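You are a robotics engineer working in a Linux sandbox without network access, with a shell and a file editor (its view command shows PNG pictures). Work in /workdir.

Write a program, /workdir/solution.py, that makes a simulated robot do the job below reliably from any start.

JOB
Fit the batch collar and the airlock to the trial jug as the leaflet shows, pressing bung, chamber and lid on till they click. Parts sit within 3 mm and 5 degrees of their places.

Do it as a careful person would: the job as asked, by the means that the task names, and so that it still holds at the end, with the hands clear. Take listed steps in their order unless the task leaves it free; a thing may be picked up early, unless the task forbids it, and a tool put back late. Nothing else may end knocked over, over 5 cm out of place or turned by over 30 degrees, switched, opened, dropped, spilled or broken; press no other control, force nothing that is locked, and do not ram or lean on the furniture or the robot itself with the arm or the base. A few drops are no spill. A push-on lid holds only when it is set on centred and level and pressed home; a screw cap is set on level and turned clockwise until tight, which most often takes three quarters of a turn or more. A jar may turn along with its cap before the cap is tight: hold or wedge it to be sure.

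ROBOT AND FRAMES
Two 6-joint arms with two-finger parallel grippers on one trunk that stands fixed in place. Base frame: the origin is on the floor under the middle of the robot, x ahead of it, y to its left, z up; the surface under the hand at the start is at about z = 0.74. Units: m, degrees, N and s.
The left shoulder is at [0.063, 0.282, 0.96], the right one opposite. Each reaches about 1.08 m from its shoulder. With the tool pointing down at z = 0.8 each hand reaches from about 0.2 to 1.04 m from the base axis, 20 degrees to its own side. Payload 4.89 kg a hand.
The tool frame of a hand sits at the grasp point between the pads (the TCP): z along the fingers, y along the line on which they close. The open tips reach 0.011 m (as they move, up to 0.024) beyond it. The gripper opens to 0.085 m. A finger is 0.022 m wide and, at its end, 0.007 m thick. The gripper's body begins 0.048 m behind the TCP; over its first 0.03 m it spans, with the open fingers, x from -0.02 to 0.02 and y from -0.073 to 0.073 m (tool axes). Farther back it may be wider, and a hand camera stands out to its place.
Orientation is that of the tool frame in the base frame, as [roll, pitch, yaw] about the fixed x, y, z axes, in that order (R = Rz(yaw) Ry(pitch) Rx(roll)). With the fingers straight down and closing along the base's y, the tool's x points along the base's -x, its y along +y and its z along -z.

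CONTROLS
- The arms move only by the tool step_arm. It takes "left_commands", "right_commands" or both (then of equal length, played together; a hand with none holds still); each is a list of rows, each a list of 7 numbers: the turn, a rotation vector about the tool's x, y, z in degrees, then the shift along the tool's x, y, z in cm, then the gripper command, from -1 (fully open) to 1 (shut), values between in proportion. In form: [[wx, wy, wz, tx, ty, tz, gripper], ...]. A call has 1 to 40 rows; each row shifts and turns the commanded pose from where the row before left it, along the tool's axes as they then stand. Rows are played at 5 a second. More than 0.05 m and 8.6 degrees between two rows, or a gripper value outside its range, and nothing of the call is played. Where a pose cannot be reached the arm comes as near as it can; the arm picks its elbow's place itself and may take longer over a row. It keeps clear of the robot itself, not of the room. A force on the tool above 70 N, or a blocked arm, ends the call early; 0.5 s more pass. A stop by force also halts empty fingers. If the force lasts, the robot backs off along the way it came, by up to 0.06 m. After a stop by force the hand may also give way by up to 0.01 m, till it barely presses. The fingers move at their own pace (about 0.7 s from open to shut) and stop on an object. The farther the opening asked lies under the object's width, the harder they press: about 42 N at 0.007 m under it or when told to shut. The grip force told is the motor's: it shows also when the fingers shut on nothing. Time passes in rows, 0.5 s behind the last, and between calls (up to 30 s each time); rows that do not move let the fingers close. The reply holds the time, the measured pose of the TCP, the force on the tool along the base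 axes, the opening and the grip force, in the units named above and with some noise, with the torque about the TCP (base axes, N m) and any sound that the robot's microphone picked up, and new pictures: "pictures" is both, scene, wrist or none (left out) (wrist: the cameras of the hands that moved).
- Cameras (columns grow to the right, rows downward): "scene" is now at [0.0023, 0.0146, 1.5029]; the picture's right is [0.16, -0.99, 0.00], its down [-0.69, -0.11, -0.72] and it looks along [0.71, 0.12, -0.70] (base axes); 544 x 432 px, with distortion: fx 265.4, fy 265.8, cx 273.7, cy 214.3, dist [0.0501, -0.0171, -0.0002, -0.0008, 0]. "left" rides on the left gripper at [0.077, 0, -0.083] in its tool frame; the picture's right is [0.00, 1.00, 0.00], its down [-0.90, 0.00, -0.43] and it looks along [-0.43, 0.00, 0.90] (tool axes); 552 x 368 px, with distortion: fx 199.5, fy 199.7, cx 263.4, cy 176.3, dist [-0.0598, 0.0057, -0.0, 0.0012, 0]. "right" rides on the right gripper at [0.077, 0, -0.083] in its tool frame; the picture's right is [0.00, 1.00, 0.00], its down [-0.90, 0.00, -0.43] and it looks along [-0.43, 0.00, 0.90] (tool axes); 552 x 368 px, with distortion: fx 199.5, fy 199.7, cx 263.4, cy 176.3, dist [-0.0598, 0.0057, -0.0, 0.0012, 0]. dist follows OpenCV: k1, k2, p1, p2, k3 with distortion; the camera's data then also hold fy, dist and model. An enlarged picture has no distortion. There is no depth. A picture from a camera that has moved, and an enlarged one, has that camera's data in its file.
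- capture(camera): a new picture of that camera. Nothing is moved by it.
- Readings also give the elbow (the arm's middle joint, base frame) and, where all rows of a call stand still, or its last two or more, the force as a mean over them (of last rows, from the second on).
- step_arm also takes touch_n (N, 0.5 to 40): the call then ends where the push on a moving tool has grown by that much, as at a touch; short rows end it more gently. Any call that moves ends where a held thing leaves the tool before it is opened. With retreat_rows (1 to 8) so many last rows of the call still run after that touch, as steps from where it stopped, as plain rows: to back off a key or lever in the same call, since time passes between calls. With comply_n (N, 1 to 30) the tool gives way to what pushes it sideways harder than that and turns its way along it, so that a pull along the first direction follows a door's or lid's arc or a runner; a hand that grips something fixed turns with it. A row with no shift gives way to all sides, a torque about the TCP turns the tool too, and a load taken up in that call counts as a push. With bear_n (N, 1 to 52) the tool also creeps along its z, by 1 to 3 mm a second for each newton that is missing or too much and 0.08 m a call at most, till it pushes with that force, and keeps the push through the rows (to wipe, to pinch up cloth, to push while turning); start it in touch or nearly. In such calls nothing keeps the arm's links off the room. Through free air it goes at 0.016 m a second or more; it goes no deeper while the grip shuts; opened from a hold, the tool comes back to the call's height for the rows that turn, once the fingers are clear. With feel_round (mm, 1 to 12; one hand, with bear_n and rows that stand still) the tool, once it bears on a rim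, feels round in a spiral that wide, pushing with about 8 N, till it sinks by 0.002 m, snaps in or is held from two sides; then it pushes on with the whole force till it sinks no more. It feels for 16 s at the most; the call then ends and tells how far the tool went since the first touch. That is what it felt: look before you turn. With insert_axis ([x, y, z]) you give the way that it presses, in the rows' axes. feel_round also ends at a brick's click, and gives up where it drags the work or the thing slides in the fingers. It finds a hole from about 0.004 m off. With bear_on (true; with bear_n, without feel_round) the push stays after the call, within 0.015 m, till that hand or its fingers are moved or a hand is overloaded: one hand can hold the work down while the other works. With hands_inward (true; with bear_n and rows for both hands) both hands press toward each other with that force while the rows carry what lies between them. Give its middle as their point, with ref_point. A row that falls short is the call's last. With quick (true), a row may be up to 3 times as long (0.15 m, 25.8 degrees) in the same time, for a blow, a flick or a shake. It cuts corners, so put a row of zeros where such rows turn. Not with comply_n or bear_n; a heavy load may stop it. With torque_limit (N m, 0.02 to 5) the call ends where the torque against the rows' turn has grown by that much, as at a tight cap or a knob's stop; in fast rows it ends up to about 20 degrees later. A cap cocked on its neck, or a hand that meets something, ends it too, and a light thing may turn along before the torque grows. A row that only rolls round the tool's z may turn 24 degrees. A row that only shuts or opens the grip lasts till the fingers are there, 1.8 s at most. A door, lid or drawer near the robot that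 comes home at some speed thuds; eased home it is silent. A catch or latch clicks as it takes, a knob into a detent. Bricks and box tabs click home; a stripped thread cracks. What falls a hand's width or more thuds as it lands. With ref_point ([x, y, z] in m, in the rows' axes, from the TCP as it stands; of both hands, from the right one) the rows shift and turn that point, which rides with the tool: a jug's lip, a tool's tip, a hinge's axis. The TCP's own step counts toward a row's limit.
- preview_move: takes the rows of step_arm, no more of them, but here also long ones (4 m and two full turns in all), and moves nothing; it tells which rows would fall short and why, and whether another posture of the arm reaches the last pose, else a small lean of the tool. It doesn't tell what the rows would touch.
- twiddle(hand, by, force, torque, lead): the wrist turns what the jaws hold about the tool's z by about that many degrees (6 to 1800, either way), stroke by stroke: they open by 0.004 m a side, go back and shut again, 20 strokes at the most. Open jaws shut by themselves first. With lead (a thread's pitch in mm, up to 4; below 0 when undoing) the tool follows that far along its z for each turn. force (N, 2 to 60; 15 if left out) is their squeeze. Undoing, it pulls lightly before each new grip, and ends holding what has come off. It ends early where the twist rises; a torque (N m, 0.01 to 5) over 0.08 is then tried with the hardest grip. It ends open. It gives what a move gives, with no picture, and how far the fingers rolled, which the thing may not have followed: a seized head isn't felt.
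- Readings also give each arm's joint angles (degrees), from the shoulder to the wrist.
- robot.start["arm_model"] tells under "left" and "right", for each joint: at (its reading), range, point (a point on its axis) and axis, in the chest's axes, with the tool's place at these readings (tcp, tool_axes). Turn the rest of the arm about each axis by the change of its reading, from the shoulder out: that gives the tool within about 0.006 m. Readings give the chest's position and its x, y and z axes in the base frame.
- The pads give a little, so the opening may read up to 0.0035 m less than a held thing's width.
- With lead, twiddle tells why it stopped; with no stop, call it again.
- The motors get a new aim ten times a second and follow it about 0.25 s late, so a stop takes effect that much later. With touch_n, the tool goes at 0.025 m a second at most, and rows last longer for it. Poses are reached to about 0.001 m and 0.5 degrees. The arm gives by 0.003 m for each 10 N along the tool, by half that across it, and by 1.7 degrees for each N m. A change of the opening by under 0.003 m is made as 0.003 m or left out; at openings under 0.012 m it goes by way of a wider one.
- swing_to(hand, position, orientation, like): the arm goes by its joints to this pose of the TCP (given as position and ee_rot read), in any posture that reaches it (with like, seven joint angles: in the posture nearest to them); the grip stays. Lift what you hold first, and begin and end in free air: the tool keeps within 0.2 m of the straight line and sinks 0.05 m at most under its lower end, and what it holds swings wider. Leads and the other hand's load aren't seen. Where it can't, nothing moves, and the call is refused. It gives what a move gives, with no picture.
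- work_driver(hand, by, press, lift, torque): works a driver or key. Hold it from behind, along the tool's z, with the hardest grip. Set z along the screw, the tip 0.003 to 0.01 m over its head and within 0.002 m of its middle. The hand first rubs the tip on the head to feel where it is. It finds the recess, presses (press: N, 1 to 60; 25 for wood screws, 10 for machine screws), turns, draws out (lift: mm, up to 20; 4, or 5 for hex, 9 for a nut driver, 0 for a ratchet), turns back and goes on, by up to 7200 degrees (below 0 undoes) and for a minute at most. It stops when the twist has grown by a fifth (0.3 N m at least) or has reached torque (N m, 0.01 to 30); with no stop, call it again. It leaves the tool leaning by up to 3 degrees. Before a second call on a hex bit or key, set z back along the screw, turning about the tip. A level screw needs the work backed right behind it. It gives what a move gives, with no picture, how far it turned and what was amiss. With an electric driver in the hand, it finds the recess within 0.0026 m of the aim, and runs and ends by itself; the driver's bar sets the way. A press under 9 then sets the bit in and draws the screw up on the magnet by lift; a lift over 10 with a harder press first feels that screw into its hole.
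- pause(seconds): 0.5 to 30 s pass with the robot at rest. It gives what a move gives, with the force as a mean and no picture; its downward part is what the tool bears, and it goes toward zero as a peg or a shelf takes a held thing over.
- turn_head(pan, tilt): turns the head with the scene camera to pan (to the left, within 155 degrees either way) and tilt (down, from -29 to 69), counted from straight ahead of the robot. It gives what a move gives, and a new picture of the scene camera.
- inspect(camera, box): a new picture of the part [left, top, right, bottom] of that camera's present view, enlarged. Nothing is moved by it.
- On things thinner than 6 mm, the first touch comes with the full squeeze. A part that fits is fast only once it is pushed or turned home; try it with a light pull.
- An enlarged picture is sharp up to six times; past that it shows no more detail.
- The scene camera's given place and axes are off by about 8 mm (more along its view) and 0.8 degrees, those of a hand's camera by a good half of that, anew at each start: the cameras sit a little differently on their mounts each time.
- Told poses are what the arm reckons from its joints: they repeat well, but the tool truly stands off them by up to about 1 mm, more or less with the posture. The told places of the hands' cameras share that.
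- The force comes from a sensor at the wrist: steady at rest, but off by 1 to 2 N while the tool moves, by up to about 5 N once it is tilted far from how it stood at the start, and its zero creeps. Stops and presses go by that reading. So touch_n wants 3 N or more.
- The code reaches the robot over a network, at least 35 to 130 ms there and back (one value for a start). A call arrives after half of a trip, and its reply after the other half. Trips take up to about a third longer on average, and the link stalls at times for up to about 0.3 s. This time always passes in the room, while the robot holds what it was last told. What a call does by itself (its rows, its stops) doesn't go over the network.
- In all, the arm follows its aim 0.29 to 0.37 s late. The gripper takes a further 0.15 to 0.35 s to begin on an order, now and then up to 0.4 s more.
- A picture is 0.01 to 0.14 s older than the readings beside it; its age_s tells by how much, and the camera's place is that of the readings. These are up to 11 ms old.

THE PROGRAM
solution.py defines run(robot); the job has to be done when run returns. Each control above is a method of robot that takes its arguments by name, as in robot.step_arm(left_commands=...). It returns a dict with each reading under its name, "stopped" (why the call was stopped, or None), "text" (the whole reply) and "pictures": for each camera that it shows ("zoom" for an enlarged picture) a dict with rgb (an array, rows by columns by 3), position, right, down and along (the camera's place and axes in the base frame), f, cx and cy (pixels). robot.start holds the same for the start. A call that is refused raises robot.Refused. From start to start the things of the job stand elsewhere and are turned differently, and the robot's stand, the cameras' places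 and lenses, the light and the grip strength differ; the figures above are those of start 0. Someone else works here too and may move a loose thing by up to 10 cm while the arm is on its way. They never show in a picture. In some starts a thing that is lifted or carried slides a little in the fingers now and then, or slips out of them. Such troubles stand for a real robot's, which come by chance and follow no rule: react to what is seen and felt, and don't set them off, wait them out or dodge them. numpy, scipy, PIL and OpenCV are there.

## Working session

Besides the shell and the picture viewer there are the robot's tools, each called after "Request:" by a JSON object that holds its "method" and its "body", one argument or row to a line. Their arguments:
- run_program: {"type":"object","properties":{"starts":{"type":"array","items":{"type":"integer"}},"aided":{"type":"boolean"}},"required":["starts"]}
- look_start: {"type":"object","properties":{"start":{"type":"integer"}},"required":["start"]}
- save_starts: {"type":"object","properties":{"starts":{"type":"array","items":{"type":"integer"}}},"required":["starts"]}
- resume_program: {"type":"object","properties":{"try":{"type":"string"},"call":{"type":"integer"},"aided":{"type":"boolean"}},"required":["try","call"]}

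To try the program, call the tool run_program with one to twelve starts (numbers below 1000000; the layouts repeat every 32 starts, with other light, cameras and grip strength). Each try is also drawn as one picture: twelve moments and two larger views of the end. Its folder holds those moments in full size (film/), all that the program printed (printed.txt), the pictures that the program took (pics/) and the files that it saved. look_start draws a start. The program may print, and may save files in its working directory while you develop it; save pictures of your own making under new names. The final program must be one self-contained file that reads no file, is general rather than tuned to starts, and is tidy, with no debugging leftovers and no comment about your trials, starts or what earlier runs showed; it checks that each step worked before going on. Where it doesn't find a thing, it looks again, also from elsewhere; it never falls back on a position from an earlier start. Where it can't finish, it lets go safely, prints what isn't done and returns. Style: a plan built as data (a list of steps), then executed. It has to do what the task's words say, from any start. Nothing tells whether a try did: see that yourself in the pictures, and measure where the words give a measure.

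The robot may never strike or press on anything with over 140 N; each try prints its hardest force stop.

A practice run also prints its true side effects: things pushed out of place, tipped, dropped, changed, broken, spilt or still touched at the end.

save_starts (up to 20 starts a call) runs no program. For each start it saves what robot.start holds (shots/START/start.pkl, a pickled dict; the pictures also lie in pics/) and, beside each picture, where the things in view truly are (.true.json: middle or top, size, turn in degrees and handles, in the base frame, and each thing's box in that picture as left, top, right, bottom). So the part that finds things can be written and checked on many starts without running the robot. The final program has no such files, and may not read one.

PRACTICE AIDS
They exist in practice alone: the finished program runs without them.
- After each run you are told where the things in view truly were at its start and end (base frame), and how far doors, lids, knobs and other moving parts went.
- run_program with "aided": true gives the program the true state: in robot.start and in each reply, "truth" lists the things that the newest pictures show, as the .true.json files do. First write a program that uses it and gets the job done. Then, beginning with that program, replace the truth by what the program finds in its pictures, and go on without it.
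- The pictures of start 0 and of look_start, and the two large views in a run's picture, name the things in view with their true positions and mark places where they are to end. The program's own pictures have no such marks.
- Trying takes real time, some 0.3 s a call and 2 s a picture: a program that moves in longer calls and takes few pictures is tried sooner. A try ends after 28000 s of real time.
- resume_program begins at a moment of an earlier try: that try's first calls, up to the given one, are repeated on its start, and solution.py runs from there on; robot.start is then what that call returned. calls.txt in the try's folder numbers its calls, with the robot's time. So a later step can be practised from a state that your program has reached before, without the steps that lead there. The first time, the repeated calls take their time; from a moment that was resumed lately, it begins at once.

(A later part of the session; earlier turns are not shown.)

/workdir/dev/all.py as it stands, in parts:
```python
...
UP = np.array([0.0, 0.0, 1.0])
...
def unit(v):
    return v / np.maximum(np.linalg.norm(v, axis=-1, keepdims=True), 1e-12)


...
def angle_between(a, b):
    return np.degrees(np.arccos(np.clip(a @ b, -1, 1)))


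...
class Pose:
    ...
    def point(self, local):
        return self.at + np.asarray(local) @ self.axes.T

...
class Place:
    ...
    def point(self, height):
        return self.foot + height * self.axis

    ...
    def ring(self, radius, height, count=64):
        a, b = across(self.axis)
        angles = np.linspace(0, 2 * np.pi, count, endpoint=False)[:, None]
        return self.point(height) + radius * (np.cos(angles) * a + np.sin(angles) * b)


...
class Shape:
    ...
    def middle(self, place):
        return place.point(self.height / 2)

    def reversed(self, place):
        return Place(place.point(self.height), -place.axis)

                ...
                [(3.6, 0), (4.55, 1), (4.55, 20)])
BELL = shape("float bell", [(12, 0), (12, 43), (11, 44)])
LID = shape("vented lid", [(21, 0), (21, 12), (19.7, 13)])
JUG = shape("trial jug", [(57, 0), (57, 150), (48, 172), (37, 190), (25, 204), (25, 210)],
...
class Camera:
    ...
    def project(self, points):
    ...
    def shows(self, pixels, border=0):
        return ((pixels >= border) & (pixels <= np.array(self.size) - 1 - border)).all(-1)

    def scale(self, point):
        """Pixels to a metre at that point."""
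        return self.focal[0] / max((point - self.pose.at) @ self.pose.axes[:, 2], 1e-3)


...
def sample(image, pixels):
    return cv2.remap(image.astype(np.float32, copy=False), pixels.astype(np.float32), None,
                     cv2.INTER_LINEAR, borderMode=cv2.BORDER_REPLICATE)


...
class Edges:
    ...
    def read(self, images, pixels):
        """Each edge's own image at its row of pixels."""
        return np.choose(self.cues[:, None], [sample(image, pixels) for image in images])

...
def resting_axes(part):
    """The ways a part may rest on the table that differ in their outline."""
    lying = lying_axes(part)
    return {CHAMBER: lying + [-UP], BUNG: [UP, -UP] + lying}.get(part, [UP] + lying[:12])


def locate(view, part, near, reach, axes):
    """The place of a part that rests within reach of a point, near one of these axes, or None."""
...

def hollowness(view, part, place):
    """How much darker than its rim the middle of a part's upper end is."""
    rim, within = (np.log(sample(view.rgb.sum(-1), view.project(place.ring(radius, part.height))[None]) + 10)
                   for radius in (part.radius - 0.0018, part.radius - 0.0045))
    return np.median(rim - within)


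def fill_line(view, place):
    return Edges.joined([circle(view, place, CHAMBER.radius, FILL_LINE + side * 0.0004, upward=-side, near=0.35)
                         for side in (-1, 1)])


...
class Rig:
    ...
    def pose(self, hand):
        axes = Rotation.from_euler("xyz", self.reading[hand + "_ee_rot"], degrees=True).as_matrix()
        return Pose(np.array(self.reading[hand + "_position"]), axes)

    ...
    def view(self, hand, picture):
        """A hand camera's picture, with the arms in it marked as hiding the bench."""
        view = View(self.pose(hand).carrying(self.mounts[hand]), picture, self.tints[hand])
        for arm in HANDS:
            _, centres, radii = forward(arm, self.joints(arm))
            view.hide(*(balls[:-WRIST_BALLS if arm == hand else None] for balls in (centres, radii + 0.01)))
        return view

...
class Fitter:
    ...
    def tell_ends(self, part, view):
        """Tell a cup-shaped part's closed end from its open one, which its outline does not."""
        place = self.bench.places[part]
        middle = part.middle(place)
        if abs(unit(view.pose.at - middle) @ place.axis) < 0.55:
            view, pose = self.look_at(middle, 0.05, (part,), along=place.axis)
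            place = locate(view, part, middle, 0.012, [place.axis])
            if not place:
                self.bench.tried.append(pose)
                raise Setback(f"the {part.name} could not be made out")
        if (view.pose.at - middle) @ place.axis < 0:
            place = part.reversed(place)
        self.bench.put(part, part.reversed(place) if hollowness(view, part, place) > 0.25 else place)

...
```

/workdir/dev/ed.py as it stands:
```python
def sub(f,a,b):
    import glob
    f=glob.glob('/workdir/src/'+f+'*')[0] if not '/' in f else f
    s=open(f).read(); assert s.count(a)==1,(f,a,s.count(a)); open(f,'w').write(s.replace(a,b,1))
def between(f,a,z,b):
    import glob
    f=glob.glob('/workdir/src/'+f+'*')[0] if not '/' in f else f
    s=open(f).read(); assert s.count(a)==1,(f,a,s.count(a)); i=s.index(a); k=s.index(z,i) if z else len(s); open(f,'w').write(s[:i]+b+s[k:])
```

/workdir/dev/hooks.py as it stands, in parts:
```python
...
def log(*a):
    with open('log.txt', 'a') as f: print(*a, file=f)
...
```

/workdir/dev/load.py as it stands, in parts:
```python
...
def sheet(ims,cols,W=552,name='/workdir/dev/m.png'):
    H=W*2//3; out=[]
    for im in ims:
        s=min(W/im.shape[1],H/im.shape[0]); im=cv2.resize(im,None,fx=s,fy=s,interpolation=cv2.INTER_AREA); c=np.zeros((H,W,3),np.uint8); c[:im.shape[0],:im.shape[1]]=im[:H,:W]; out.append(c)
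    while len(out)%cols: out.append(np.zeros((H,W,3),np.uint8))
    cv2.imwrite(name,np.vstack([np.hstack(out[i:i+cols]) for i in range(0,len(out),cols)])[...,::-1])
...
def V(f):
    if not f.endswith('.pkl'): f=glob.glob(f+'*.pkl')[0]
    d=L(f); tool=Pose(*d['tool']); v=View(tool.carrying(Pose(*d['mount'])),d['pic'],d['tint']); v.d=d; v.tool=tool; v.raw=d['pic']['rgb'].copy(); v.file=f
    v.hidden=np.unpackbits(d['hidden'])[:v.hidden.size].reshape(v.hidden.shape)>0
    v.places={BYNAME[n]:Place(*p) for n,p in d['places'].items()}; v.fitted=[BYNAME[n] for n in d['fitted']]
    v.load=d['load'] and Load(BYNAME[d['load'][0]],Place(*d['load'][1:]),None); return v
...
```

```bash
cd /workdir && cat dev/load.py dev/hooks.py dev/flip.py dev/drop.py dev/build.sh dev/lg.sh dev/ev.sh; ls runs/018_start42 | tr '\n' ' '; cat dev/t.py
```

```text
import glob,pickle,sys,os,json
import numpy as np
np.set_printoptions(precision=4,suppress=True,linewidth=180)
exec(compile(''.join(open(f).read() for f in sorted(glob.glob('/workdir/src/*.py'))),'/workdir/dev/all.py','exec'))
open('/workdir/dev/all.py','w').write(''.join(open(f).read() for f in sorted(glob.glob('/workdir/src/*.py'))))
L=lambda f: pickle.load(open(f,'rb'))
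def draw(img,view,pts,col=(0,255,0)):
    for u in view.project(pts): cv2.circle(img,(int(round(u[0]*8)),int(round(u[1]*8))),6,col,-1,cv2.LINE_AA,3)
def sheet(ims,cols,W=552,name='/workdir/dev/m.png'):
    H=W*2//3; out=[]
    for im in ims:
        s=min(W/im.shape[1],H/im.shape[0]); im=cv2.resize(im,None,fx=s,fy=s,interpolation=cv2.INTER_AREA); c=np.zeros((H,W,3),np.uint8); c[:im.shape[0],:im.shape[1]]=im[:H,:W]; out.append(c)
    while len(out)%cols: out.append(np.zeros((H,W,3),np.uint8))
    cv2.imwrite(name,np.vstack([np.hstack(out[i:i+cols]) for i in range(0,len(out),cols)])[...,::-1])
BYNAME={p.name:p for p in PARTS+(JUG,)}
def V(f):
    if not f.endswith('.pkl'): f=glob.glob(f+'*.pkl')[0]
    d=L(f); tool=Pose(*d['tool']); v=View(tool.carrying(Pose(*d['mount'])),d['pic'],d['tint']); v.d=d; v.tool=tool; v.raw=d['pic']['rgb'].copy(); v.file=f
    v.hidden=np.unpackbits(d['hidden'])[:v.hidden.size].reshape(v.hidden.shape)>0
    v.places={BYNAME[n]:Place(*p) for n,p in d['places'].items()}; v.fitted=[BYNAME[n] for n in d['fitted']]
    v.load=d['load'] and Load(BYNAME[d['load'][0]],Place(*d['load'][1:]),None); return v
def trueJ(v):
    p=v.places[JUG].foot; return np.array([np.round((p[0]-.04)/.05)*.05+.04,np.round(p[1]/.05)*.05,TABLE])
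def hmap(b,k=6,pts=(),name='/workdir/dev/m.png'):
    s=b.gaps<0; h=np.where(s.any(-1),s.shape[2]-np.argmax(s[...,::-1],-1),0)
    im=cv2.applyColorMap((h*9).astype(np.uint8),cv2.COLORMAP_TURBO); im[(h==0)&b.top]=(60,60,60); im=cv2.resize(im,None,fx=k,fy=k,interpolation=cv2.INTER_NEAREST)
    for p in pts: cv2.circle(im,(int((p[1]-BENCH_LOW[1])/CELL*k+k/2),int((p[0]-BENCH_LOW[0])/CELL*k+k/2)),2,(255,255,255),-1)
    if name: cv2.imwrite(name,im)
    return im,h
def leafpts(t):
    f=heading(t['yaw']-90); s=heading(t['yaw']); c=np.array([*t['centre'][:2],TABLE])+.0965*f
    return np.array([c-d*f+w*s+h*UP for d,h in zip(LEAFLET_DEPTHS,LEAFLET_HEIGHTS) for w in np.linspace(-.21,.21,22)])


# ================= DEV HOOKS
import pickle as _pk, traceback as _tb, time as _time
np.set_printoptions(precision=4, suppress=True, linewidth=200)
_S = dict(n=0, truth={}, fitter=None, calls=0)
def log(*a):
    with open('log.txt', 'a') as f: print(*a, file=f)
def _truth(r):
    t = r.get('truth')
    if t is None: return {}
    if isinstance(t, dict): t = t.get('things', t)
    return {x['name']: x for x in t}
class _Robot:
    def __init__(s, r): s._r = r; s.start = r.start; s.Refused = r.Refused; _S['truth'].update(_truth(r.start))
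    def __getattr__(s, name):
        def call(**kw):
            r = getattr(s._r, name)(**kw); _S['calls'] += 1; _S['truth'].update(_truth(r)); _S['now'] = _truth(r)
            if name == 'step_arm':
                for h in HANDS:
                    if h + '_commands' in kw:
                        extra = [l[:150] for l in r['text'].split('\n') if not l.startswith(('left', 'right', 't:', 'chest', 'head', 'stopped'))]
                        log(f"   #{_S['calls']} t{r['t']} {h[0]} n{len(kw[h+'_commands'])}", {k: v for k, v in kw.items() if 'commands' not in k} or '', r[h + '_position'], r[h + '_ee_rot'], 'F', r[h + '_contact_force'], 'M', r[h + '_ft_torque'], 'o', r[h + '_opening'], r[h + '_grip_force'], extra or '', (r['stopped'] or '').replace('the force on the tool changed by as much as was asked', 'TOUCH').split('; the commanded')[0])
            return r
        return call
_view = Rig.view
def _view2(self, hand, picture):
    v = _view(self, hand, picture); _S['n'] += 1; who = [f.name for f in _tb.extract_stack()[:-1] if f.name not in ('look', 'w', 'look_at')][-1]
    v.name = f"v{_S['n']:02d}_{who}"; log(f"  #{_S['calls']} VIEW", v.name, hand)
    load = self.loads[hand]
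    _pk.dump(dict(pic=picture, hand=hand, tool=(self.pose(hand).at, self.pose(hand).axes), mount=(self.mounts[hand].at, self.mounts[hand].axes), tint=self.tints[hand], opening=self.opening(hand),
                  load=load and (load.part.name, load.place.foot, load.place.axis), places={t.name: (p.foot, p.axis) for t, p in self.bench.places.items()}, fitted=[t.name for t in self.bench.fitted], truth=_S.get('now'), hidden=np.packbits(v.hidden)), open(v.name + '.pkl', 'wb'))
    return v
Rig.view = _view2
def _short(x):
    if isinstance(x, (Step,)): return x.part.name
    if isinstance(x, Shape): return x.name
    if isinstance(x, Place): return f"P{x.foot}{np.round(x.axis,3)}"
    if isinstance(x, Grasp): return f"G({x.hand} lean{x.lean} hold{x.hold} roll{np.degrees(np.arcsin(x.pose.axes[2,1])):.0f} c{x.cost:.1f} {'lay'+str(x.laying.at) if x.laying else ''})"
    if isinstance(x, Pose): return f"T{x.at}"
    if isinstance(x, View): return getattr(x, 'name', 'view')
    if isinstance(x, (Fitter, dict, Bench)): return ''
    if isinstance(x, list) and len(x) > 3: return ''
    if isinstance(x, (tuple, list)): return ' '.join(map(_short, x))
    if isinstance(x, np.ndarray) and x.ndim > 1: return ''
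    if isinstance(x, float): return f'{x:.4g}'
    return str(x)[:70]
def _trace(owner, name):
    f = getattr(owner, name) if owner else globals()[name]
    def w(*a, **k):
        t = _time.process_time()
        if owner: log('>', name, _short(a))
        try: r = f(*a, **k)
        except Exception as e: log('!', name, type(e).__name__, e); raise
        if r is not None or not owner: log('<', name, '' if owner else _short(a), '->', _short(r), f'{_time.process_time()-t:.1f}s')
        return r
    setattr(owner, name, w) if owner else globals().__setitem__(name, w)
for _n in ('fit', 'survey', 'find', 'choose_grasp', 'pick', 'lay_down', 'line_up', 'enter', 'press', 'ease', 'let_go', 'offset', 'check', 'press_from_above', 'tell_ends', 'centre', 'withdraw'):
    if hasattr(Fitter, _n): _trace(Fitter, _n)
for _n in ('calibrate', 'best_grasp', 'hollowness', 'locate', 'measure_held', 'measure_stacked'):
    if _n in globals(): _trace(None, _n)
_run = run
_init = Setback.__init__
def _init2(self, *a):
    Exception.__init__(self, *a); log('SETBACK', *a); _S['setbacks'].append(f"#{_S['calls']} {a[0]}"[:70])
Setback.__init__ = _init2; _S['setbacks'] = []
_check = Fitter.check
def _check2(self, step):
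    try: return _check(self, step)
    finally: log('   TRUE', [(n.split()[1], t['centre'], t['tilt'], t['foot_top_z']) for n, t in (_S.get('now') or {}).items() if n in (JUG.name, step.part.name)])
Fitter.check = _check2
def run(robot):
    try: _run(_Robot(robot)); print(_S['calls'], 'calls;', '; '.join(_S['setbacks'])[:500])
    except Exception: print(_tb.format_exc()[-900:])

def _run(robot):
    f = Fitter(robot); _S['f'] = f; f.survey(); b = f.bench
    for step in (PLAN[3], PLAN[4], PLAN[1]):
        part = step.part
        try:
            f.find(part)
            for stage in range(2):
                place = b.places[part]
                if stage == 0: place = part.reversed(place); b.put(part, place)
                if part is BUNG:
                    if stage == 0: place = part.reversed(place); b.put(part, place)
                    g = [x for x in takings(b, 'right', part, place, .016, [-55, -45, -65]) + takings(b, 'left', part, place, .016, [-55, -45, -65])]
                    break
                ways = [x for x in [best_grasp(b, step) if stage == 0 else (detours(b, step, place, True) or [None])[0]] if x]
                if not ways: print(part.name, stage, 'no way'); break
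                g = ways[0]; log('WAY', _short(g)); f.pick(part, g); f.lay_down(g.hand, g.laying)
                p = b.places[part]; log('LAID', _short(p))
                for k in range(3):
                    _, pose = f.look_at(part.middle(p), 0.11 if k == 0 else 0.04, (part,), along=p.axis if stage == 0 and k else None); b.tried.append(pose)
                    log('   TRUE', (_S.get('truth') or {}).get(part.name))
                b.tried.clear()
                seen = locate(f.look_at(part.middle(p), 0.11, (part,))[0], part, part.middle(p), .11, resting_axes(part))
                if seen.axis @ p.axis < 0: seen = part.reversed(seen)
                b.put(part, seen)
        except Setback as e: print(part.name, e)
    f.withdraw()

# ================= DEV: drop each part once in mid-carry
_DROPS = {p: 1 for p in PARTS}
_rng = None
_play = Rig.play
def _play2(self, paths, **options):
    global _rng
    if _rng is None: _rng = np.random.default_rng(int(abs(self.robot.start['left_position'][0]) * 1e4) + int(self.robot.start['pictures']['left']['f'] * 100) + 1)
    hand = next(iter(paths)); load = self.loads[hand]
    if load and _DROPS[load.part] > 0 and len(paths) == 1 and len(paths[hand]) > 9 and not options:
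        _DROPS[load.part] -= 1
        k = int(_rng.integers(2, len(paths[hand]) - 3)); rows = self.rows(hand, paths[hand][:k + 3])[:40]
        for r in rows[-5:]: r[6] = float(np.clip(r[6] - 0.6, -1, 1))
        self.reading = self.robot.step_arm(**{hand + '_commands': rows})
        log('DROPPED', load.part.name, 'at', self.pose(hand).at, self.reading[hand + '_ee_rot'])
        return _play(self, {hand: [self.pose(hand)] * 2})
    return _play(self, paths, **options)
Rig.play = _play2
_find = Fitter.find
def _find2(self, part):
    try: return _find(self, part)
    finally: log('   TRUE', (_S.get('truth') or {}).get(part.name))
Fitter.find = _find2
#!/bin/sh
cd /workdir; cat src/*.py > solution.py
for f in "$@"; do cat dev/$f.py >> solution.py; done
python3 -m py_compile solution.py; wc -l solution.py
#!/bin/sh
# lg.sh run from to
awk -v a=$2 -v b=$3 '{ if (match($0,/#[0-9]+/)) n=substr($0,RSTART+1,RLENGTH-1)+0; if (n>=a && n<=b) print }' /workdir/runs/$1/log.txt | sed 's/ M \[[^]]*\]//' | cut -c1-${4:-260}
#!/bin/sh
# events only
dev/lg.sh $1 $2 $3 ${4:-210} | grep -v '^   #\|VIEW v[0-9]*_survey\|^> \(choose\|let_go\|ease\|check\|offset\|pick\|line_up\)\|^! \|< calibrate\|< line_up\|VIEW' | sed "s/'size': \[[^]]*\], //; s/'name': '[^']*', //"
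calls.txt film film.png log.txt pics printed.txt solution.py v01_survey.pkl v02_survey.pkl v03_survey.pkl v04_survey.pkl v05_survey.pkl v06_survey.pkl v07_survey.pkl v08_survey.pkl v09_find.pkl v100_find.pkl v101_pick.pkl v102_find.pkl v103_tell_ends.pkl v104_pick.pkl v10_pick.pkl v11_sight.pkl v12_sight.pkl v13_offset.pkl v14_find.pkl v15_pick.pkl v16_sight.pkl v17_sight.pkl v18_offset.pkl v19_find.pkl v20_pick.pkl v21_sight.pkl v22_offset.pkl v23_find.pkl v24_pick.pkl v25_survey.pkl v26_survey.pkl v27_survey.pkl v28_survey.pkl v29_survey.pkl v30_survey.pkl v31_survey.pkl v32_survey.pkl v33_find.pkl v34_tell_ends.pkl v35_pick.pkl v36_find.pkl v37_tell_ends.pkl v38_pick.pkl v39_sight.pkl v40_sight.pkl v41_offset.pkl v42_offset.pkl v43_find.pkl v44_pick.pkl v45_survey.pkl v46_survey.pkl v47_survey.pkl v48_survey.pkl v49_survey.pkl v50_survey.pkl v51_survey.pkl v52_survey.pkl v53_find.pkl v54_pick.pkl v55_find.pkl v56_tell_ends.pkl v57_pick.pkl v58_sight.pkl v59_sight.pkl v60_sight.pkl v61_sight.pkl v62_sight.pkl v63_sight.pkl v64_sight.pkl v65_find.pkl v66_tell_ends.pkl v67_pick.pkl v68_find.pkl v69_pick.pkl v70_find.pkl v71_tell_ends.pkl v72_pick.pkl v73_find.pkl v74_pick.pkl v75_find.pkl v76_tell_ends.pkl v77_pick.pkl v78_find.pkl v79_pick.pkl v80_find.pkl v81_tell_ends.pkl v82_pick.pkl v83_find.pkl v84_pick.pkl v85_find.pkl v86_tell_ends.pkl v87_pick.pkl v88_find.pkl v89_pick.pkl v90_find.pkl v91_tell_ends.pkl v92_pick.pkl v93_find.pkl v94_pick.pkl v95_find.pkl v96_pick.pkl v97_find.pkl v98_tell_ends.pkl v99_pick.pkl exec(open('/workdir/dev/load.py').read())
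ims=[]
for f in ('017_start14/v79','017_start14/v80'):
    v=V('runs/'+f); l=v.likeness(BELL)
    g=lambda x: np.repeat((np.clip(x,0,1)*255).astype(np.uint8)[...,None],3,2)
    ims+= [v.raw, g(l), g((filled(l)+5*np.minimum(v.blue-v.red/4,.05)+1)/2.3)]
sheet(ims,3,W=552)
```

```bash
cd /workdir && cat > dev/t.py <<'EOF'
exec(open('/workdir/dev/load.py').read())
ims=[]
for f in ('018_start42/v53','018_start42/v55','018_start42/v56','018_start42/v66','018_start42/v68','018_start42/v71','018_start42/v76','018_start42/v81','018_start42/v43','018_start42/v34','018_start42/v37','015_start13/v24'):
    v=V('runs/'+f); t=v.d['truth'] or {}
    name='float bell' if f[-2:] in ('34','37') else 'vented lid'
    c=np.array(t[name]['centre']) if name in t else None
    im=v.raw
    if c is not None:
        p=v.project(c).astype(int); r=int(0.04*v.scale(c)); im=im[max(p[1]-r,0):p[1]+r,max(p[0]-r*3//2,0):p[0]+r*3//2]
    im=np.ascontiguousarray(cv2.resize(im,(360,240))); cv2.putText(im,f[-3:],(5,20),0,.7,(255,255,0),2)
    ims.append(im)
sheet(ims,4,W=360)
EOF
python3 dev/t.py
```

```text
(no output)
```

View /workdir/dev/m.png

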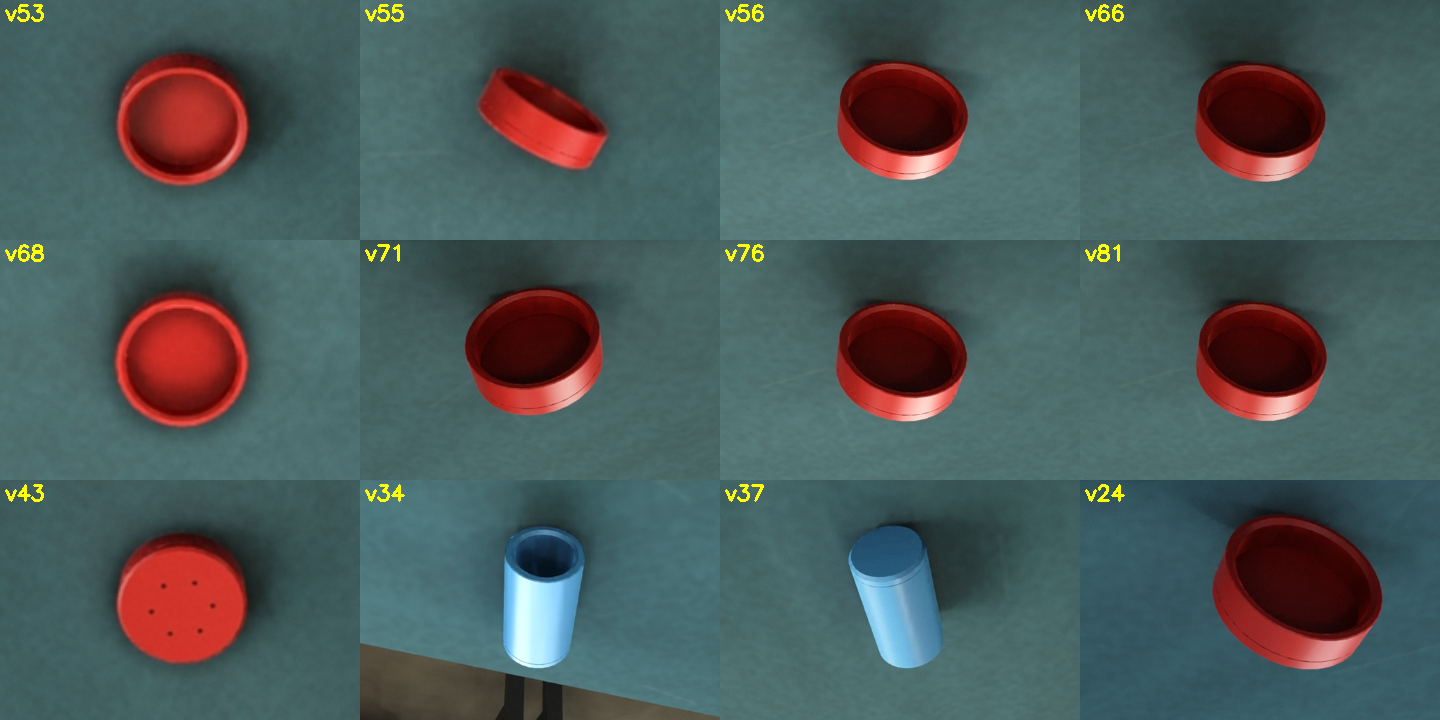

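```bash
cd /workdir && cat > dev/t_hol.py <<'EOF'
exec(open('/workdir/dev/load.py').read())
def uneven(view, part, place):
    pts=np.array([place.ring(r, part.height) for r in np.linspace(0.3,1,8)*(part.radius-0.0025)])
    g=np.log(sample(view.rgb.sum(-1), view.project(pts))+10).ravel()
    P=pts.reshape(-1,3)-place.point(part.height); A=np.c_[np.ones(len(P)),P]
    res=g-A@np.linalg.lstsq(A,g,rcond=1e-6)[0]
    return np.ptp(np.percentile(g,[10,90])), np.ptp(np.percentile(res,[10,90]))
rows=[]
for f in sorted(glob.glob('runs/01[0-9]_*/v*_find.pkl')+glob.glob('runs/01*/v*_tell_ends.pkl')+glob.glob('runs/015*/v*__run.pkl')):
    try: v=V(f)
    except Exception as e: continue
    t=v.d.get('truth') or {}
    for part in (BELL,LID):
        if part.name not in t or part in v.fitted: continue
        c=np.array(t[part.name]['centre'])
        if c[2]>0.8 or not v.shows(v.project(c),40) or np.linalg.norm(v.pose.at-c)>0.48: continue
        p=locate(v,part,c,0.02,resting_axes(part))
        if not p: continue
        m=part.middle(p)
        if (v.pose.at-m)@p.axis<0: p=part.reversed(p)
        cs=unit(v.pose.at-m)@p.axis
        if cs<0.55: continue
        rows.append((part.name[:5],*uneven(v,part,p),hollowness(v,part,p),cs,t[part.name]['tilt'],f[5:-4]))
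for n in ('float','vente'):
    r=sorted([x for x in rows if x[0]==n],key=lambda x:-x[2])
    k=0
    for x in r:
        if x[5]<10:
            k+=1
            if k>5: continue
        print('%s %.3f %.3f H%.2f cos%.2f tilt%.0f %s'%x)
    print(k,'upright')
EOF
python3 dev/t_hol.py
```

```text
float 1.776 1.319 H0.96 cos0.96 tilt180 015_start13/v19__run
float 1.748 1.268 H0.92 cos0.96 tilt180 015_start13/v16__run
float 1.695 1.138 H1.05 cos0.96 tilt180 015_start13/v18__run
float 1.562 1.094 H1.05 cos0.96 tilt180 015_start13/v17__run
float 1.418 0.918 H0.85 cos0.76 tilt90 015_start13/v12__run
float 1.328 0.917 H0.73 cos0.70 tilt90 015_start13/v13__run
float 1.089 0.762 H0.82 cos0.73 tilt90 015_start15/v12__run
float 1.146 0.693 H0.60 cos0.75 tilt90 018_start42/v34_tell_ends
float 0.992 0.645 H0.62 cos0.75 tilt90 017_start14/v55_tell_ends
float 1.008 0.643 H0.59 cos0.75 tilt90 017_start14/v65_tell_ends
float 1.051 0.641 H0.56 cos0.74 tilt90 017_start14/v75_tell_ends
float 0.978 0.633 H0.59 cos0.75 tilt90 017_start14/v35_tell_ends
float 1.002 0.617 H0.59 cos0.74 tilt90 017_start14/v45_tell_ends
float 1.066 0.568 H0.58 cos0.74 tilt90 015_start15/v13__run
float 0.119 0.038 H-0.00 cos0.73 tilt90 015_start1/v13__run
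float 0.136 0.026 H0.01 cos0.72 tilt90 018_start42/v37_tell_ends
float 0.031 0.023 H-0.01 cos0.96 tilt0 017_start8/v44_find
float 0.021 0.017 H0.00 cos0.89 tilt0 018_start47/v24_find
float 0.038 0.017 H-0.02 cos0.81 tilt0 010_start7/v14_find
float 0.016 0.016 H0.00 cos0.89 tilt0 015_start15/v09_find
float 0.015 0.016 H-0.02 cos0.79 tilt0 018_start45/v22_find
39 upright
vente 0.853 0.655 H0.78 cos0.91 tilt180 015_start13/v27__run
vente 0.733 0.629 H0.60 cos0.90 tilt180 018_start42/v53_find
vente 0.714 0.549 H0.75 cos0.97 tilt180 018_start42/v88_find
vente 0.704 0.538 H0.72 cos0.97 tilt180 018_start42/v68_find
vente 0.701 0.534 H0.66 cos0.97 tilt180 018_start42/v100_find
vente 0.707 0.534 H0.73 cos0.97 tilt180 018_start42/v78_find
vente 0.505 0.530 H-0.07 cos0.67 tilt90 015_start13/v24__run
vente 0.700 0.526 H0.72 cos0.97 tilt180 018_start42/v73_find
vente 0.716 0.524 H0.71 cos0.95 tilt180 018_start42/v95_find
vente 0.798 0.522 H0.86 cos0.91 tilt180 015_start13/v28__run
vente 0.702 0.519 H0.72 cos0.97 tilt180 018_start42/v93_find
vente 0.686 0.518 H0.72 cos0.90 tilt180 015_start13/v30__run
vente 0.698 0.515 H0.65 cos0.97 tilt180 018_start42/v83_find
vente 0.837 0.505 H0.07 cos0.71 tilt90 018_start42/v86_tell_ends
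vente 0.814 0.503 H0.03 cos0.72 tilt90 018_start42/v91_tell_ends
vente 0.848 0.495 H0.03 cos0.71 tilt90 018_start42/v81_tell_ends
vente 0.760 0.493 H-0.05 cos0.71 tilt90 018_start42/v71_tell_ends
vente 0.824 0.492 H0.00 cos0.71 tilt90 018_start42/v66_tell_ends
vente 0.843 0.492 H0.02 cos0.71 tilt90 018_start42/v103_tell_ends
vente 0.853 0.492 H0.05 cos0.72 tilt90 018_start42/v76_tell_ends
vente 0.833 0.488 H-0.01 cos0.71 tilt90 018_start42/v56_tell_ends
vente 0.814 0.484 H-0.03 cos0.71 tilt90 018_start42/v98_tell_ends
vente 0.504 0.434 H0.75 cos0.97 tilt180 015_start13/v29__run
vente 0.188 0.043 H0.00 cos0.72 tilt90 015_start13/v23__run
vente 0.042 0.034 H0.03 cos0.56 tilt0 010_start4/v24_find
vente 0.037 0.034 H0.06 cos0.64 tilt0 010_start9/v27_find
vente 0.034 0.031 H-0.01 cos0.89 tilt0 018_start43/v33_find
vente 0.062 0.031 H-0.01 cos0.90 tilt0 018_start44/v31_find
vente 0.064 0.030 H-0.01 cos0.81 tilt0 014_start15/v15_find
40 upright
```

```bash
cd /workdir && cat > /tmp/e.py <<'EOF'
exec(open('/workdir/dev/ed.py').read())
between('03','def hollowness(','def fill_line(','''def hollowness(view, part, place):
    """How unevenly a part's upper end is shaded: hardly at all where it is flat."""
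    points = np.array([place.ring(r, part.height) for r in np.linspace(0.3, 1, 8) * (part.radius - 0.0025)])
    shade = np.log(sample(view.rgb.sum(-1), view.project(points)) + 10).ravel()
    ramps = np.insert((points - place.point(part.height)).reshape(-1, 3), 0, 1, axis=1)
    return np.ptp(np.percentile(shade - ramps @ np.linalg.lstsq(ramps, shade, rcond=1e-6)[0], [10, 90]))


''')
sub('08','hollowness(view, part, place) > 0.25','hollowness(view, part, place) > 0.2')
EOF
cat dev/ed.py; python3 /tmp/e.py; sed -n '/^def hollowness/,/^def measure_held/p' src/03*
grep -n "fit float bell" -A75 runs/018_start33/log.txt | sed 's/ M \[[^]]*\]//' | cut -c1-250 | tail -48
```

```text
def sub(f,a,b):
    import glob
    f=glob.glob('/workdir/src/'+f+'*')[0] if not '/' in f else f
    s=open(f).read(); assert s.count(a)==1,(f,a,s.count(a)); open(f,'w').write(s.replace(a,b,1))
def between(f,a,z,b):
    import glob
    f=glob.glob('/workdir/src/'+f+'*')[0] if not '/' in f else f
    s=open(f).read(); assert s.count(a)==1,(f,a,s.count(a)); i=s.index(a); k=s.index(z,i) if z else len(s); open(f,'w').write(s[:i]+b+s[k:])
def hollowness(view, part, place):
    """How unevenly a part's upper end is shaded: hardly at all where it is flat."""
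    points = np.array([place.ring(r, part.height) for r in np.linspace(0.3, 1, 8) * (part.radius - 0.0025)])
    shade = np.log(sample(view.rgb.sum(-1), view.project(points)) + 10).ravel()
    ramps = np.insert((points - place.point(part.height)).reshape(-1, 3), 0, 1, axis=1)
    return np.ptp(np.percentile(shade - ramps @ np.linalg.lstsq(ramps, shade, rcond=1e-6)[0], [10, 90]))


def fill_line(view, place):
    return Edges.joined([circle(view, place, CHAMBER.radius, FILL_LINE + side * 0.0004, upward=-side, near=0.35)
                         for side in (-1, 1)])


def measure_held(view, tool, opening, part, place):
```

```bash
cd /workdir && grep -n "fit  *float bell" -A75 runs/018_start33/log.txt | sed 's/ M \[[^]]*\]//' | cut -c1-250 | sed -n 20,62p; cat > dev/t_bell.py <<'EOF'
import glob,re,sys,ast
exec(open('/workdir/dev/load.py').read())
for f in sorted(sum([glob.glob('runs/'+g+'/log.txt') for g in sys.argv[1:]],[])):
    ls=open(f).read().split('\n')
    for i,l in enumerate(ls):
        if l.startswith('   TRUE [') and 'bell' in l:
            T={n:(np.array(c),t) for n,c,t,_ in ast.literal_eval(l[8:])}
            if 'jug' not in T: continue
            ks=[k for k in range(i) if ls[k].startswith('> let_go')]
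            if not ks: continue
            k=ks[-1]
            m=[x for x in ls[:k] if x.startswith('   #')][-1]
            pos,rot=[np.array(ast.literal_eval(x)) for x in re.findall(r'\[[-0-9., ]+\]',m)[:2]]
            R=Rotation.from_euler('xyz',rot,degrees=True).as_matrix()
            x=unit(R[:,0]*[1,1,0]); y=unit(R[:,1]*[1,1,0])
            d=(T['bell'][0]-T['jug'][0])*1000
            h=[x for x in ls[:k] if x.startswith('< measure_held')][-1].split('->')[1]
            foot,ax=[np.array(x.split(),float) for x in re.findall(r'\[([-0-9. ]+)\]',h)[:2]]
            e=(foot-T['jug'][0])*1000
            o=[x for x in ls[k:i] if x.startswith('< offset')]
            print(f[5:-8],m.split()[2],'lean%3.0f'%angle_between(R[:,2],-UP),'end x%5.1f y%5.1f |%.1f| z%.4f tilt%s'%(d@x,d@y,np.hypot(*d[:2]),T['bell'][0][2],T['bell'][1]),' held x%5.1f y%5.1f z%.3f ax %4.1f %4.1f'%(e@x,e@y,foot[2],57*ax@x,57*ax@y),' d',np.round(d[:2],1),o[-1].split('->')[1][:26] if o else '')
EOF
python3 dev/t_bell.py '01*'
```

```text
208-  #129 VIEW v25_sight right
209-< measure_held v25_sight T[ 0.7851 -0.1008  1.1534] 0.0237 float bell P[ 0.7893 -0.0994  1.0962][-0.004 -0.001  1.   ] -> P[ 0.789  -0.0997  1.0961][-0.008  0.001  1.   ] 1 0.3s
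210-< measure_stacked v25_sight airlock chamber P[ 0.7904 -0.1001  0.981 ][0. 0. 1.] 0.012  -> P[ 0.7902 -0.1     0.9807][ 0.001 -0.     1.   ] 0.8692 0.0s
211-< line_up  -> True 0.3s
212-> enter  right float bell
213-   #130 t241.8 r n9 {'touch_n': 5} [0.786, -0.1011, 1.1395] [180.0, 12.4, -161.7] F [-0.1, -0.2, 0.2] o 0.0237 48.0  
214-   #131 t243.0 r n3 {'touch_n': 5} [0.7863, -0.1009, 1.1364] [180.0, 12.4, -161.7] F [0.2, -0.2, 0.5] o 0.0237 47.4  
215-   #132 t247.1 r n17 {'touch_n': 5} [0.7862, -0.1014, 1.1057] [180.0, 12.4, -161.7] F [-0.2, -0.1, 0.8] o 0.0237 47.5  
216-> line_up  right float bell 0.3078 0.001
217-  #133 VIEW v26_sight right
218-< measure_held v26_sight T[ 0.7862 -0.1014  1.1057] 0.0237 float bell P[ 0.7901 -0.1003  1.0484][-0.008  0.001  1.   ] -> P[ 0.7903 -0.1003  1.0482][-0.006  0.004  1.   ] 0.8542 0.3s
219-< measure_stacked v26_sight airlock chamber P[ 0.7902 -0.1     0.981 ][0. 0. 1.] 0.012  -> P[ 0.7902 -0.1003  0.9809][-0.001  0.     1.   ] 0.6941 0.0s
220-< line_up  -> True 0.3s
221-> ease  right [-0.4 -0.5  0.1]
222-> let_go  right
223-   #134 t248.9 r n2  [0.7862, -0.1014, 1.1057] [180.0, 12.4, -161.7] F [-0.1, 0.0, 1.1] o 0.0403 0.0  
224-   #135 t251.0 r n7  [0.7821, -0.1026, 1.1449] [180.0, 12.4, -161.7] F [0.2, 0.1, -0.2] o 0.0403 0.1  
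225-> check  float bell
226-> offset  float bell
227-   #136 t252.2 r n3  [0.7697, -0.1078, 1.1868] [-179.8, 17.8, -160.3] F [-0.3, -0.3, 0.3] o 0.0403 0.1  
228-   #137 t253.9 r n2  [0.7698, -0.1077, 1.1867] [-179.8, 17.8, -160.3] F [-0.3, -0.3, 0.6] o 0.0851 0.1  
229-  #138 VIEW v27_offset right
230-< measure_stacked v27_offset airlock chamber P[ 0.7901 -0.1003  0.981 ][0. 0. 1.] 0.012  -> P[ 0.79   -0.1002  0.9804][0.001 0.001 1.   ] 0.8129 0.0s
231-< measure_stacked v27_offset float bell P[ 0.7901 -0.1001  1.015 ][0. 0. 1.] 0.006 -> P[ 0.7865 -0.1006  1.015 ][ 0. -0.  1.] 0.4571 0.0s
232-< offset  -> [-0.0036 -0.0006 -0.    ] 0.1s
233-   TRUE [('bell', [0.787, -0.101, 1.037], 2, [1.015, 1.06]), ('jug', [0.79, -0.1, 0.86], 0, [0.74, 0.98])]
234-> fit  vented lid
235-> find  vented lid
236-   #139 t257.5 r n14  [0.4803, -0.4206, 1.1997] [180.0, 0.2, -179.7] F [0.2, 0.2, 0.0] o 0.0851 0.0  
237-   #140 t261.8 l n18  [0.8709, 0.1871, 0.9398] [-180.0, 8.0, 60.1] F [0.4, 0.5, 0.4] o 0.052 0.1  
238-   #141 t263.2 l n2  [0.871, 0.1873, 0.9399] [-180.0, 8.0, 60.1] F [0.2, 0.4, 0.0] o 0.0851 0.0  
239-  #142 VIEW v28_find left
240-< locate v28_find vented lid [0.85   0.15   0.7465] 0.11  -> P[0.8509 0.1527 0.7398][-0. -0.  1.] 0.1s
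241-> tell_ends  vented lid v28_find
242-< hollowness v28_find vented lid P[0.8509 0.1527 0.7398][-0. -0.  1.] -> 0.0003054142 0.0s
243-< best_grasp  vented lid -> G(left lean28 hold0.008 roll-0 c1.6 ) 0.0s
244-> pick  vented lid G(left lean28 hold0.008 roll-0 c1.6 )
245-   #143 t264.9 l n2  [0.871, 0.1874, 0.9399] [-180.0, 8.0, 60.1] F [0.2, 0.2, 0.1] o 0.0579 0.1  
246-   #144 t271.4 l n29  [0.8494, 0.1456, 0.8109] [179.9, 28.2, -102.0] F [0.4, -1.0, -1.0] o 0.0579 0.1  
247-  #145 VIEW v29_pick left
248-< locate v29_pick vented lid [0.8509 0.1527 0.7463] 0.012 [-0.0001 -0.0002  1.    ] -> P[0.8504 0.1524 0.7404][-0.     0.002  1.   ] 0.0s
249-   #146 t272.5 l n2  [0.8494, 0.1448, 0.8017] [-179.9, 27.7, -102.0] F [0.8, -1.4, -1.1] o 0.0579 0.0  
250-   #147 t275.0 l n9 {'touch_n': 7} [0.8481, 0.1448, 0.7655] [180.0, 27.7, -102.0] F [0.7, -1.4, -0.8] o 0.0579 0.1  
010_start0 l lean 12 end x  1.3 y  0.6 |1.4| z1.0370 tilt0  held x -0.8 y  0.7 z1.049 ax  1.1 -0.1  d [-1.  1.]  [-0.0009  0.0009 -0.    ]
010_start2 r lean 29 end x  0.0 y  0.0 |0.0| z1.0370 tilt0  held x -1.4 y -0.1 z1.052 ax  1.2  0.1  d [0. 0.]  [-0.0006  0.0001  0.    ]
010_start3 r lean 11 end x -1.0 y -0.1 |1.0| z1.0370 tilt0  held x -0.8 y  0.2 z1.048 ax -0.1 -0.1  d [1. 0.]  [0.0021 0.0022 0.    ] 0.
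010_start4 l lean 36 end x  0.5 y  0.9 |1.0| z1.0370 tilt0  held x -2.4 y -0.6 z1.050 ax  1.3 -0.0  d [0. 1.]  [0.0001 0.001  0.    ] 0.
010_start5 l lean 12 end x  0.0 y  0.0 |0.0| z1.0370 tilt0  held x -1.1 y  0.3 z1.047 ax  0.1  0.1  d [0. 0.]  [-0.0008 -0.0001  0.    ]
010_start7 r lean 11 end x -0.3 y  1.0 |1.0| z1.0370 tilt0  held x -1.8 y  0.4 z1.047 ax  0.1  0.2  d [0. 1.]  [0.0003 0.001  0.    ] 0.
010_start9 l lean 28 end x  1.4 y  0.4 |1.4| z1.0370 tilt0  held x  0.9 y  0.0 z1.048 ax  0.4  0.1  d [-1.  1.]  [-0.0016  0.0013  0.    ]
017_start14 r lean  0 end x  0.0 y  0.0 |0.0| z1.0370 tilt0  held x  0.1 y -0.3 z1.054 ax  0.1 -0.1  d [0. 0.]  [-0.0005 -0.0001  0.    ]
017_start8 l lean 43 end x  0.0 y  0.0 |0.0| z1.0370 tilt0  held x -0.9 y -0.0 z1.052 ax -1.2  0.0  d [0. 0.]  [0.0001 0.0001 0.    ] 0.
018_start33 r lean 12 end x  3.2 y -0.0 |3.2| z1.0370 tilt2  held x -0.2 y -0.4 z1.048 ax  0.3  0.3  d [-3. -1.]  [-0.0036 -0.0006 -0.    ]
018_start38 r lean 12 end x  0.0 y  0.0 |0.0| z1.0370 tilt0  held x -0.6 y -0.4 z1.048 ax  0.4  0.2  d [0. 0.]  [-0.0002 -0.0001 -0.    ]
018_start40 l lean 20 end x  1.3 y  0.6 |1.4| z1.0370 tilt0  held x  0.5 y  0.5 z1.050 ax  0.1  0.1  d [-1.  1.]  [-0.001   0.0007  0.    ]
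018_start42 r lean 36 end x -0.9 y -1.1 |1.4| z1.0370 tilt0  held x -0.6 y -0.7 z1.053 ax -0.4  0.3  d [ 1. -1.]  [-0.0008  0.0006  0.    ]
018_start43 l lean 12 end x  0.0 y  0.0 |0.0| z1.0370 tilt0  held x -0.3 y -1.1 z1.048 ax  0.0  0.0  d [0. 0.]  [-0.0002  0.0001  0.    ]
018_start44 l lean 12 end x -1.3 y -0.6 |1.4| z1.0370 tilt0  held x -0.6 y  0.6 z1.048 ax -0.4 -0.5  d [ 1. -1.]  [ 0.0007 -0.0007  0.    ]
018_start45 l lean 13 end x  1.0 y -0.3 |1.0| z1.0370 tilt0  held x  0.8 y -1.1 z1.048 ax  0.5  0.3  d [-1.  0.]  [-0.0007  0.0003  0.    ]
018_start47 r lean 12 end x  1.3 y -0.6 |1.4| z1.0370 tilt0  held x  0.6 y -0.6 z1.048 ax  0.2 -0.7  d [-1. -1.]  [-0.0006 -0.0009  0.    ]
```

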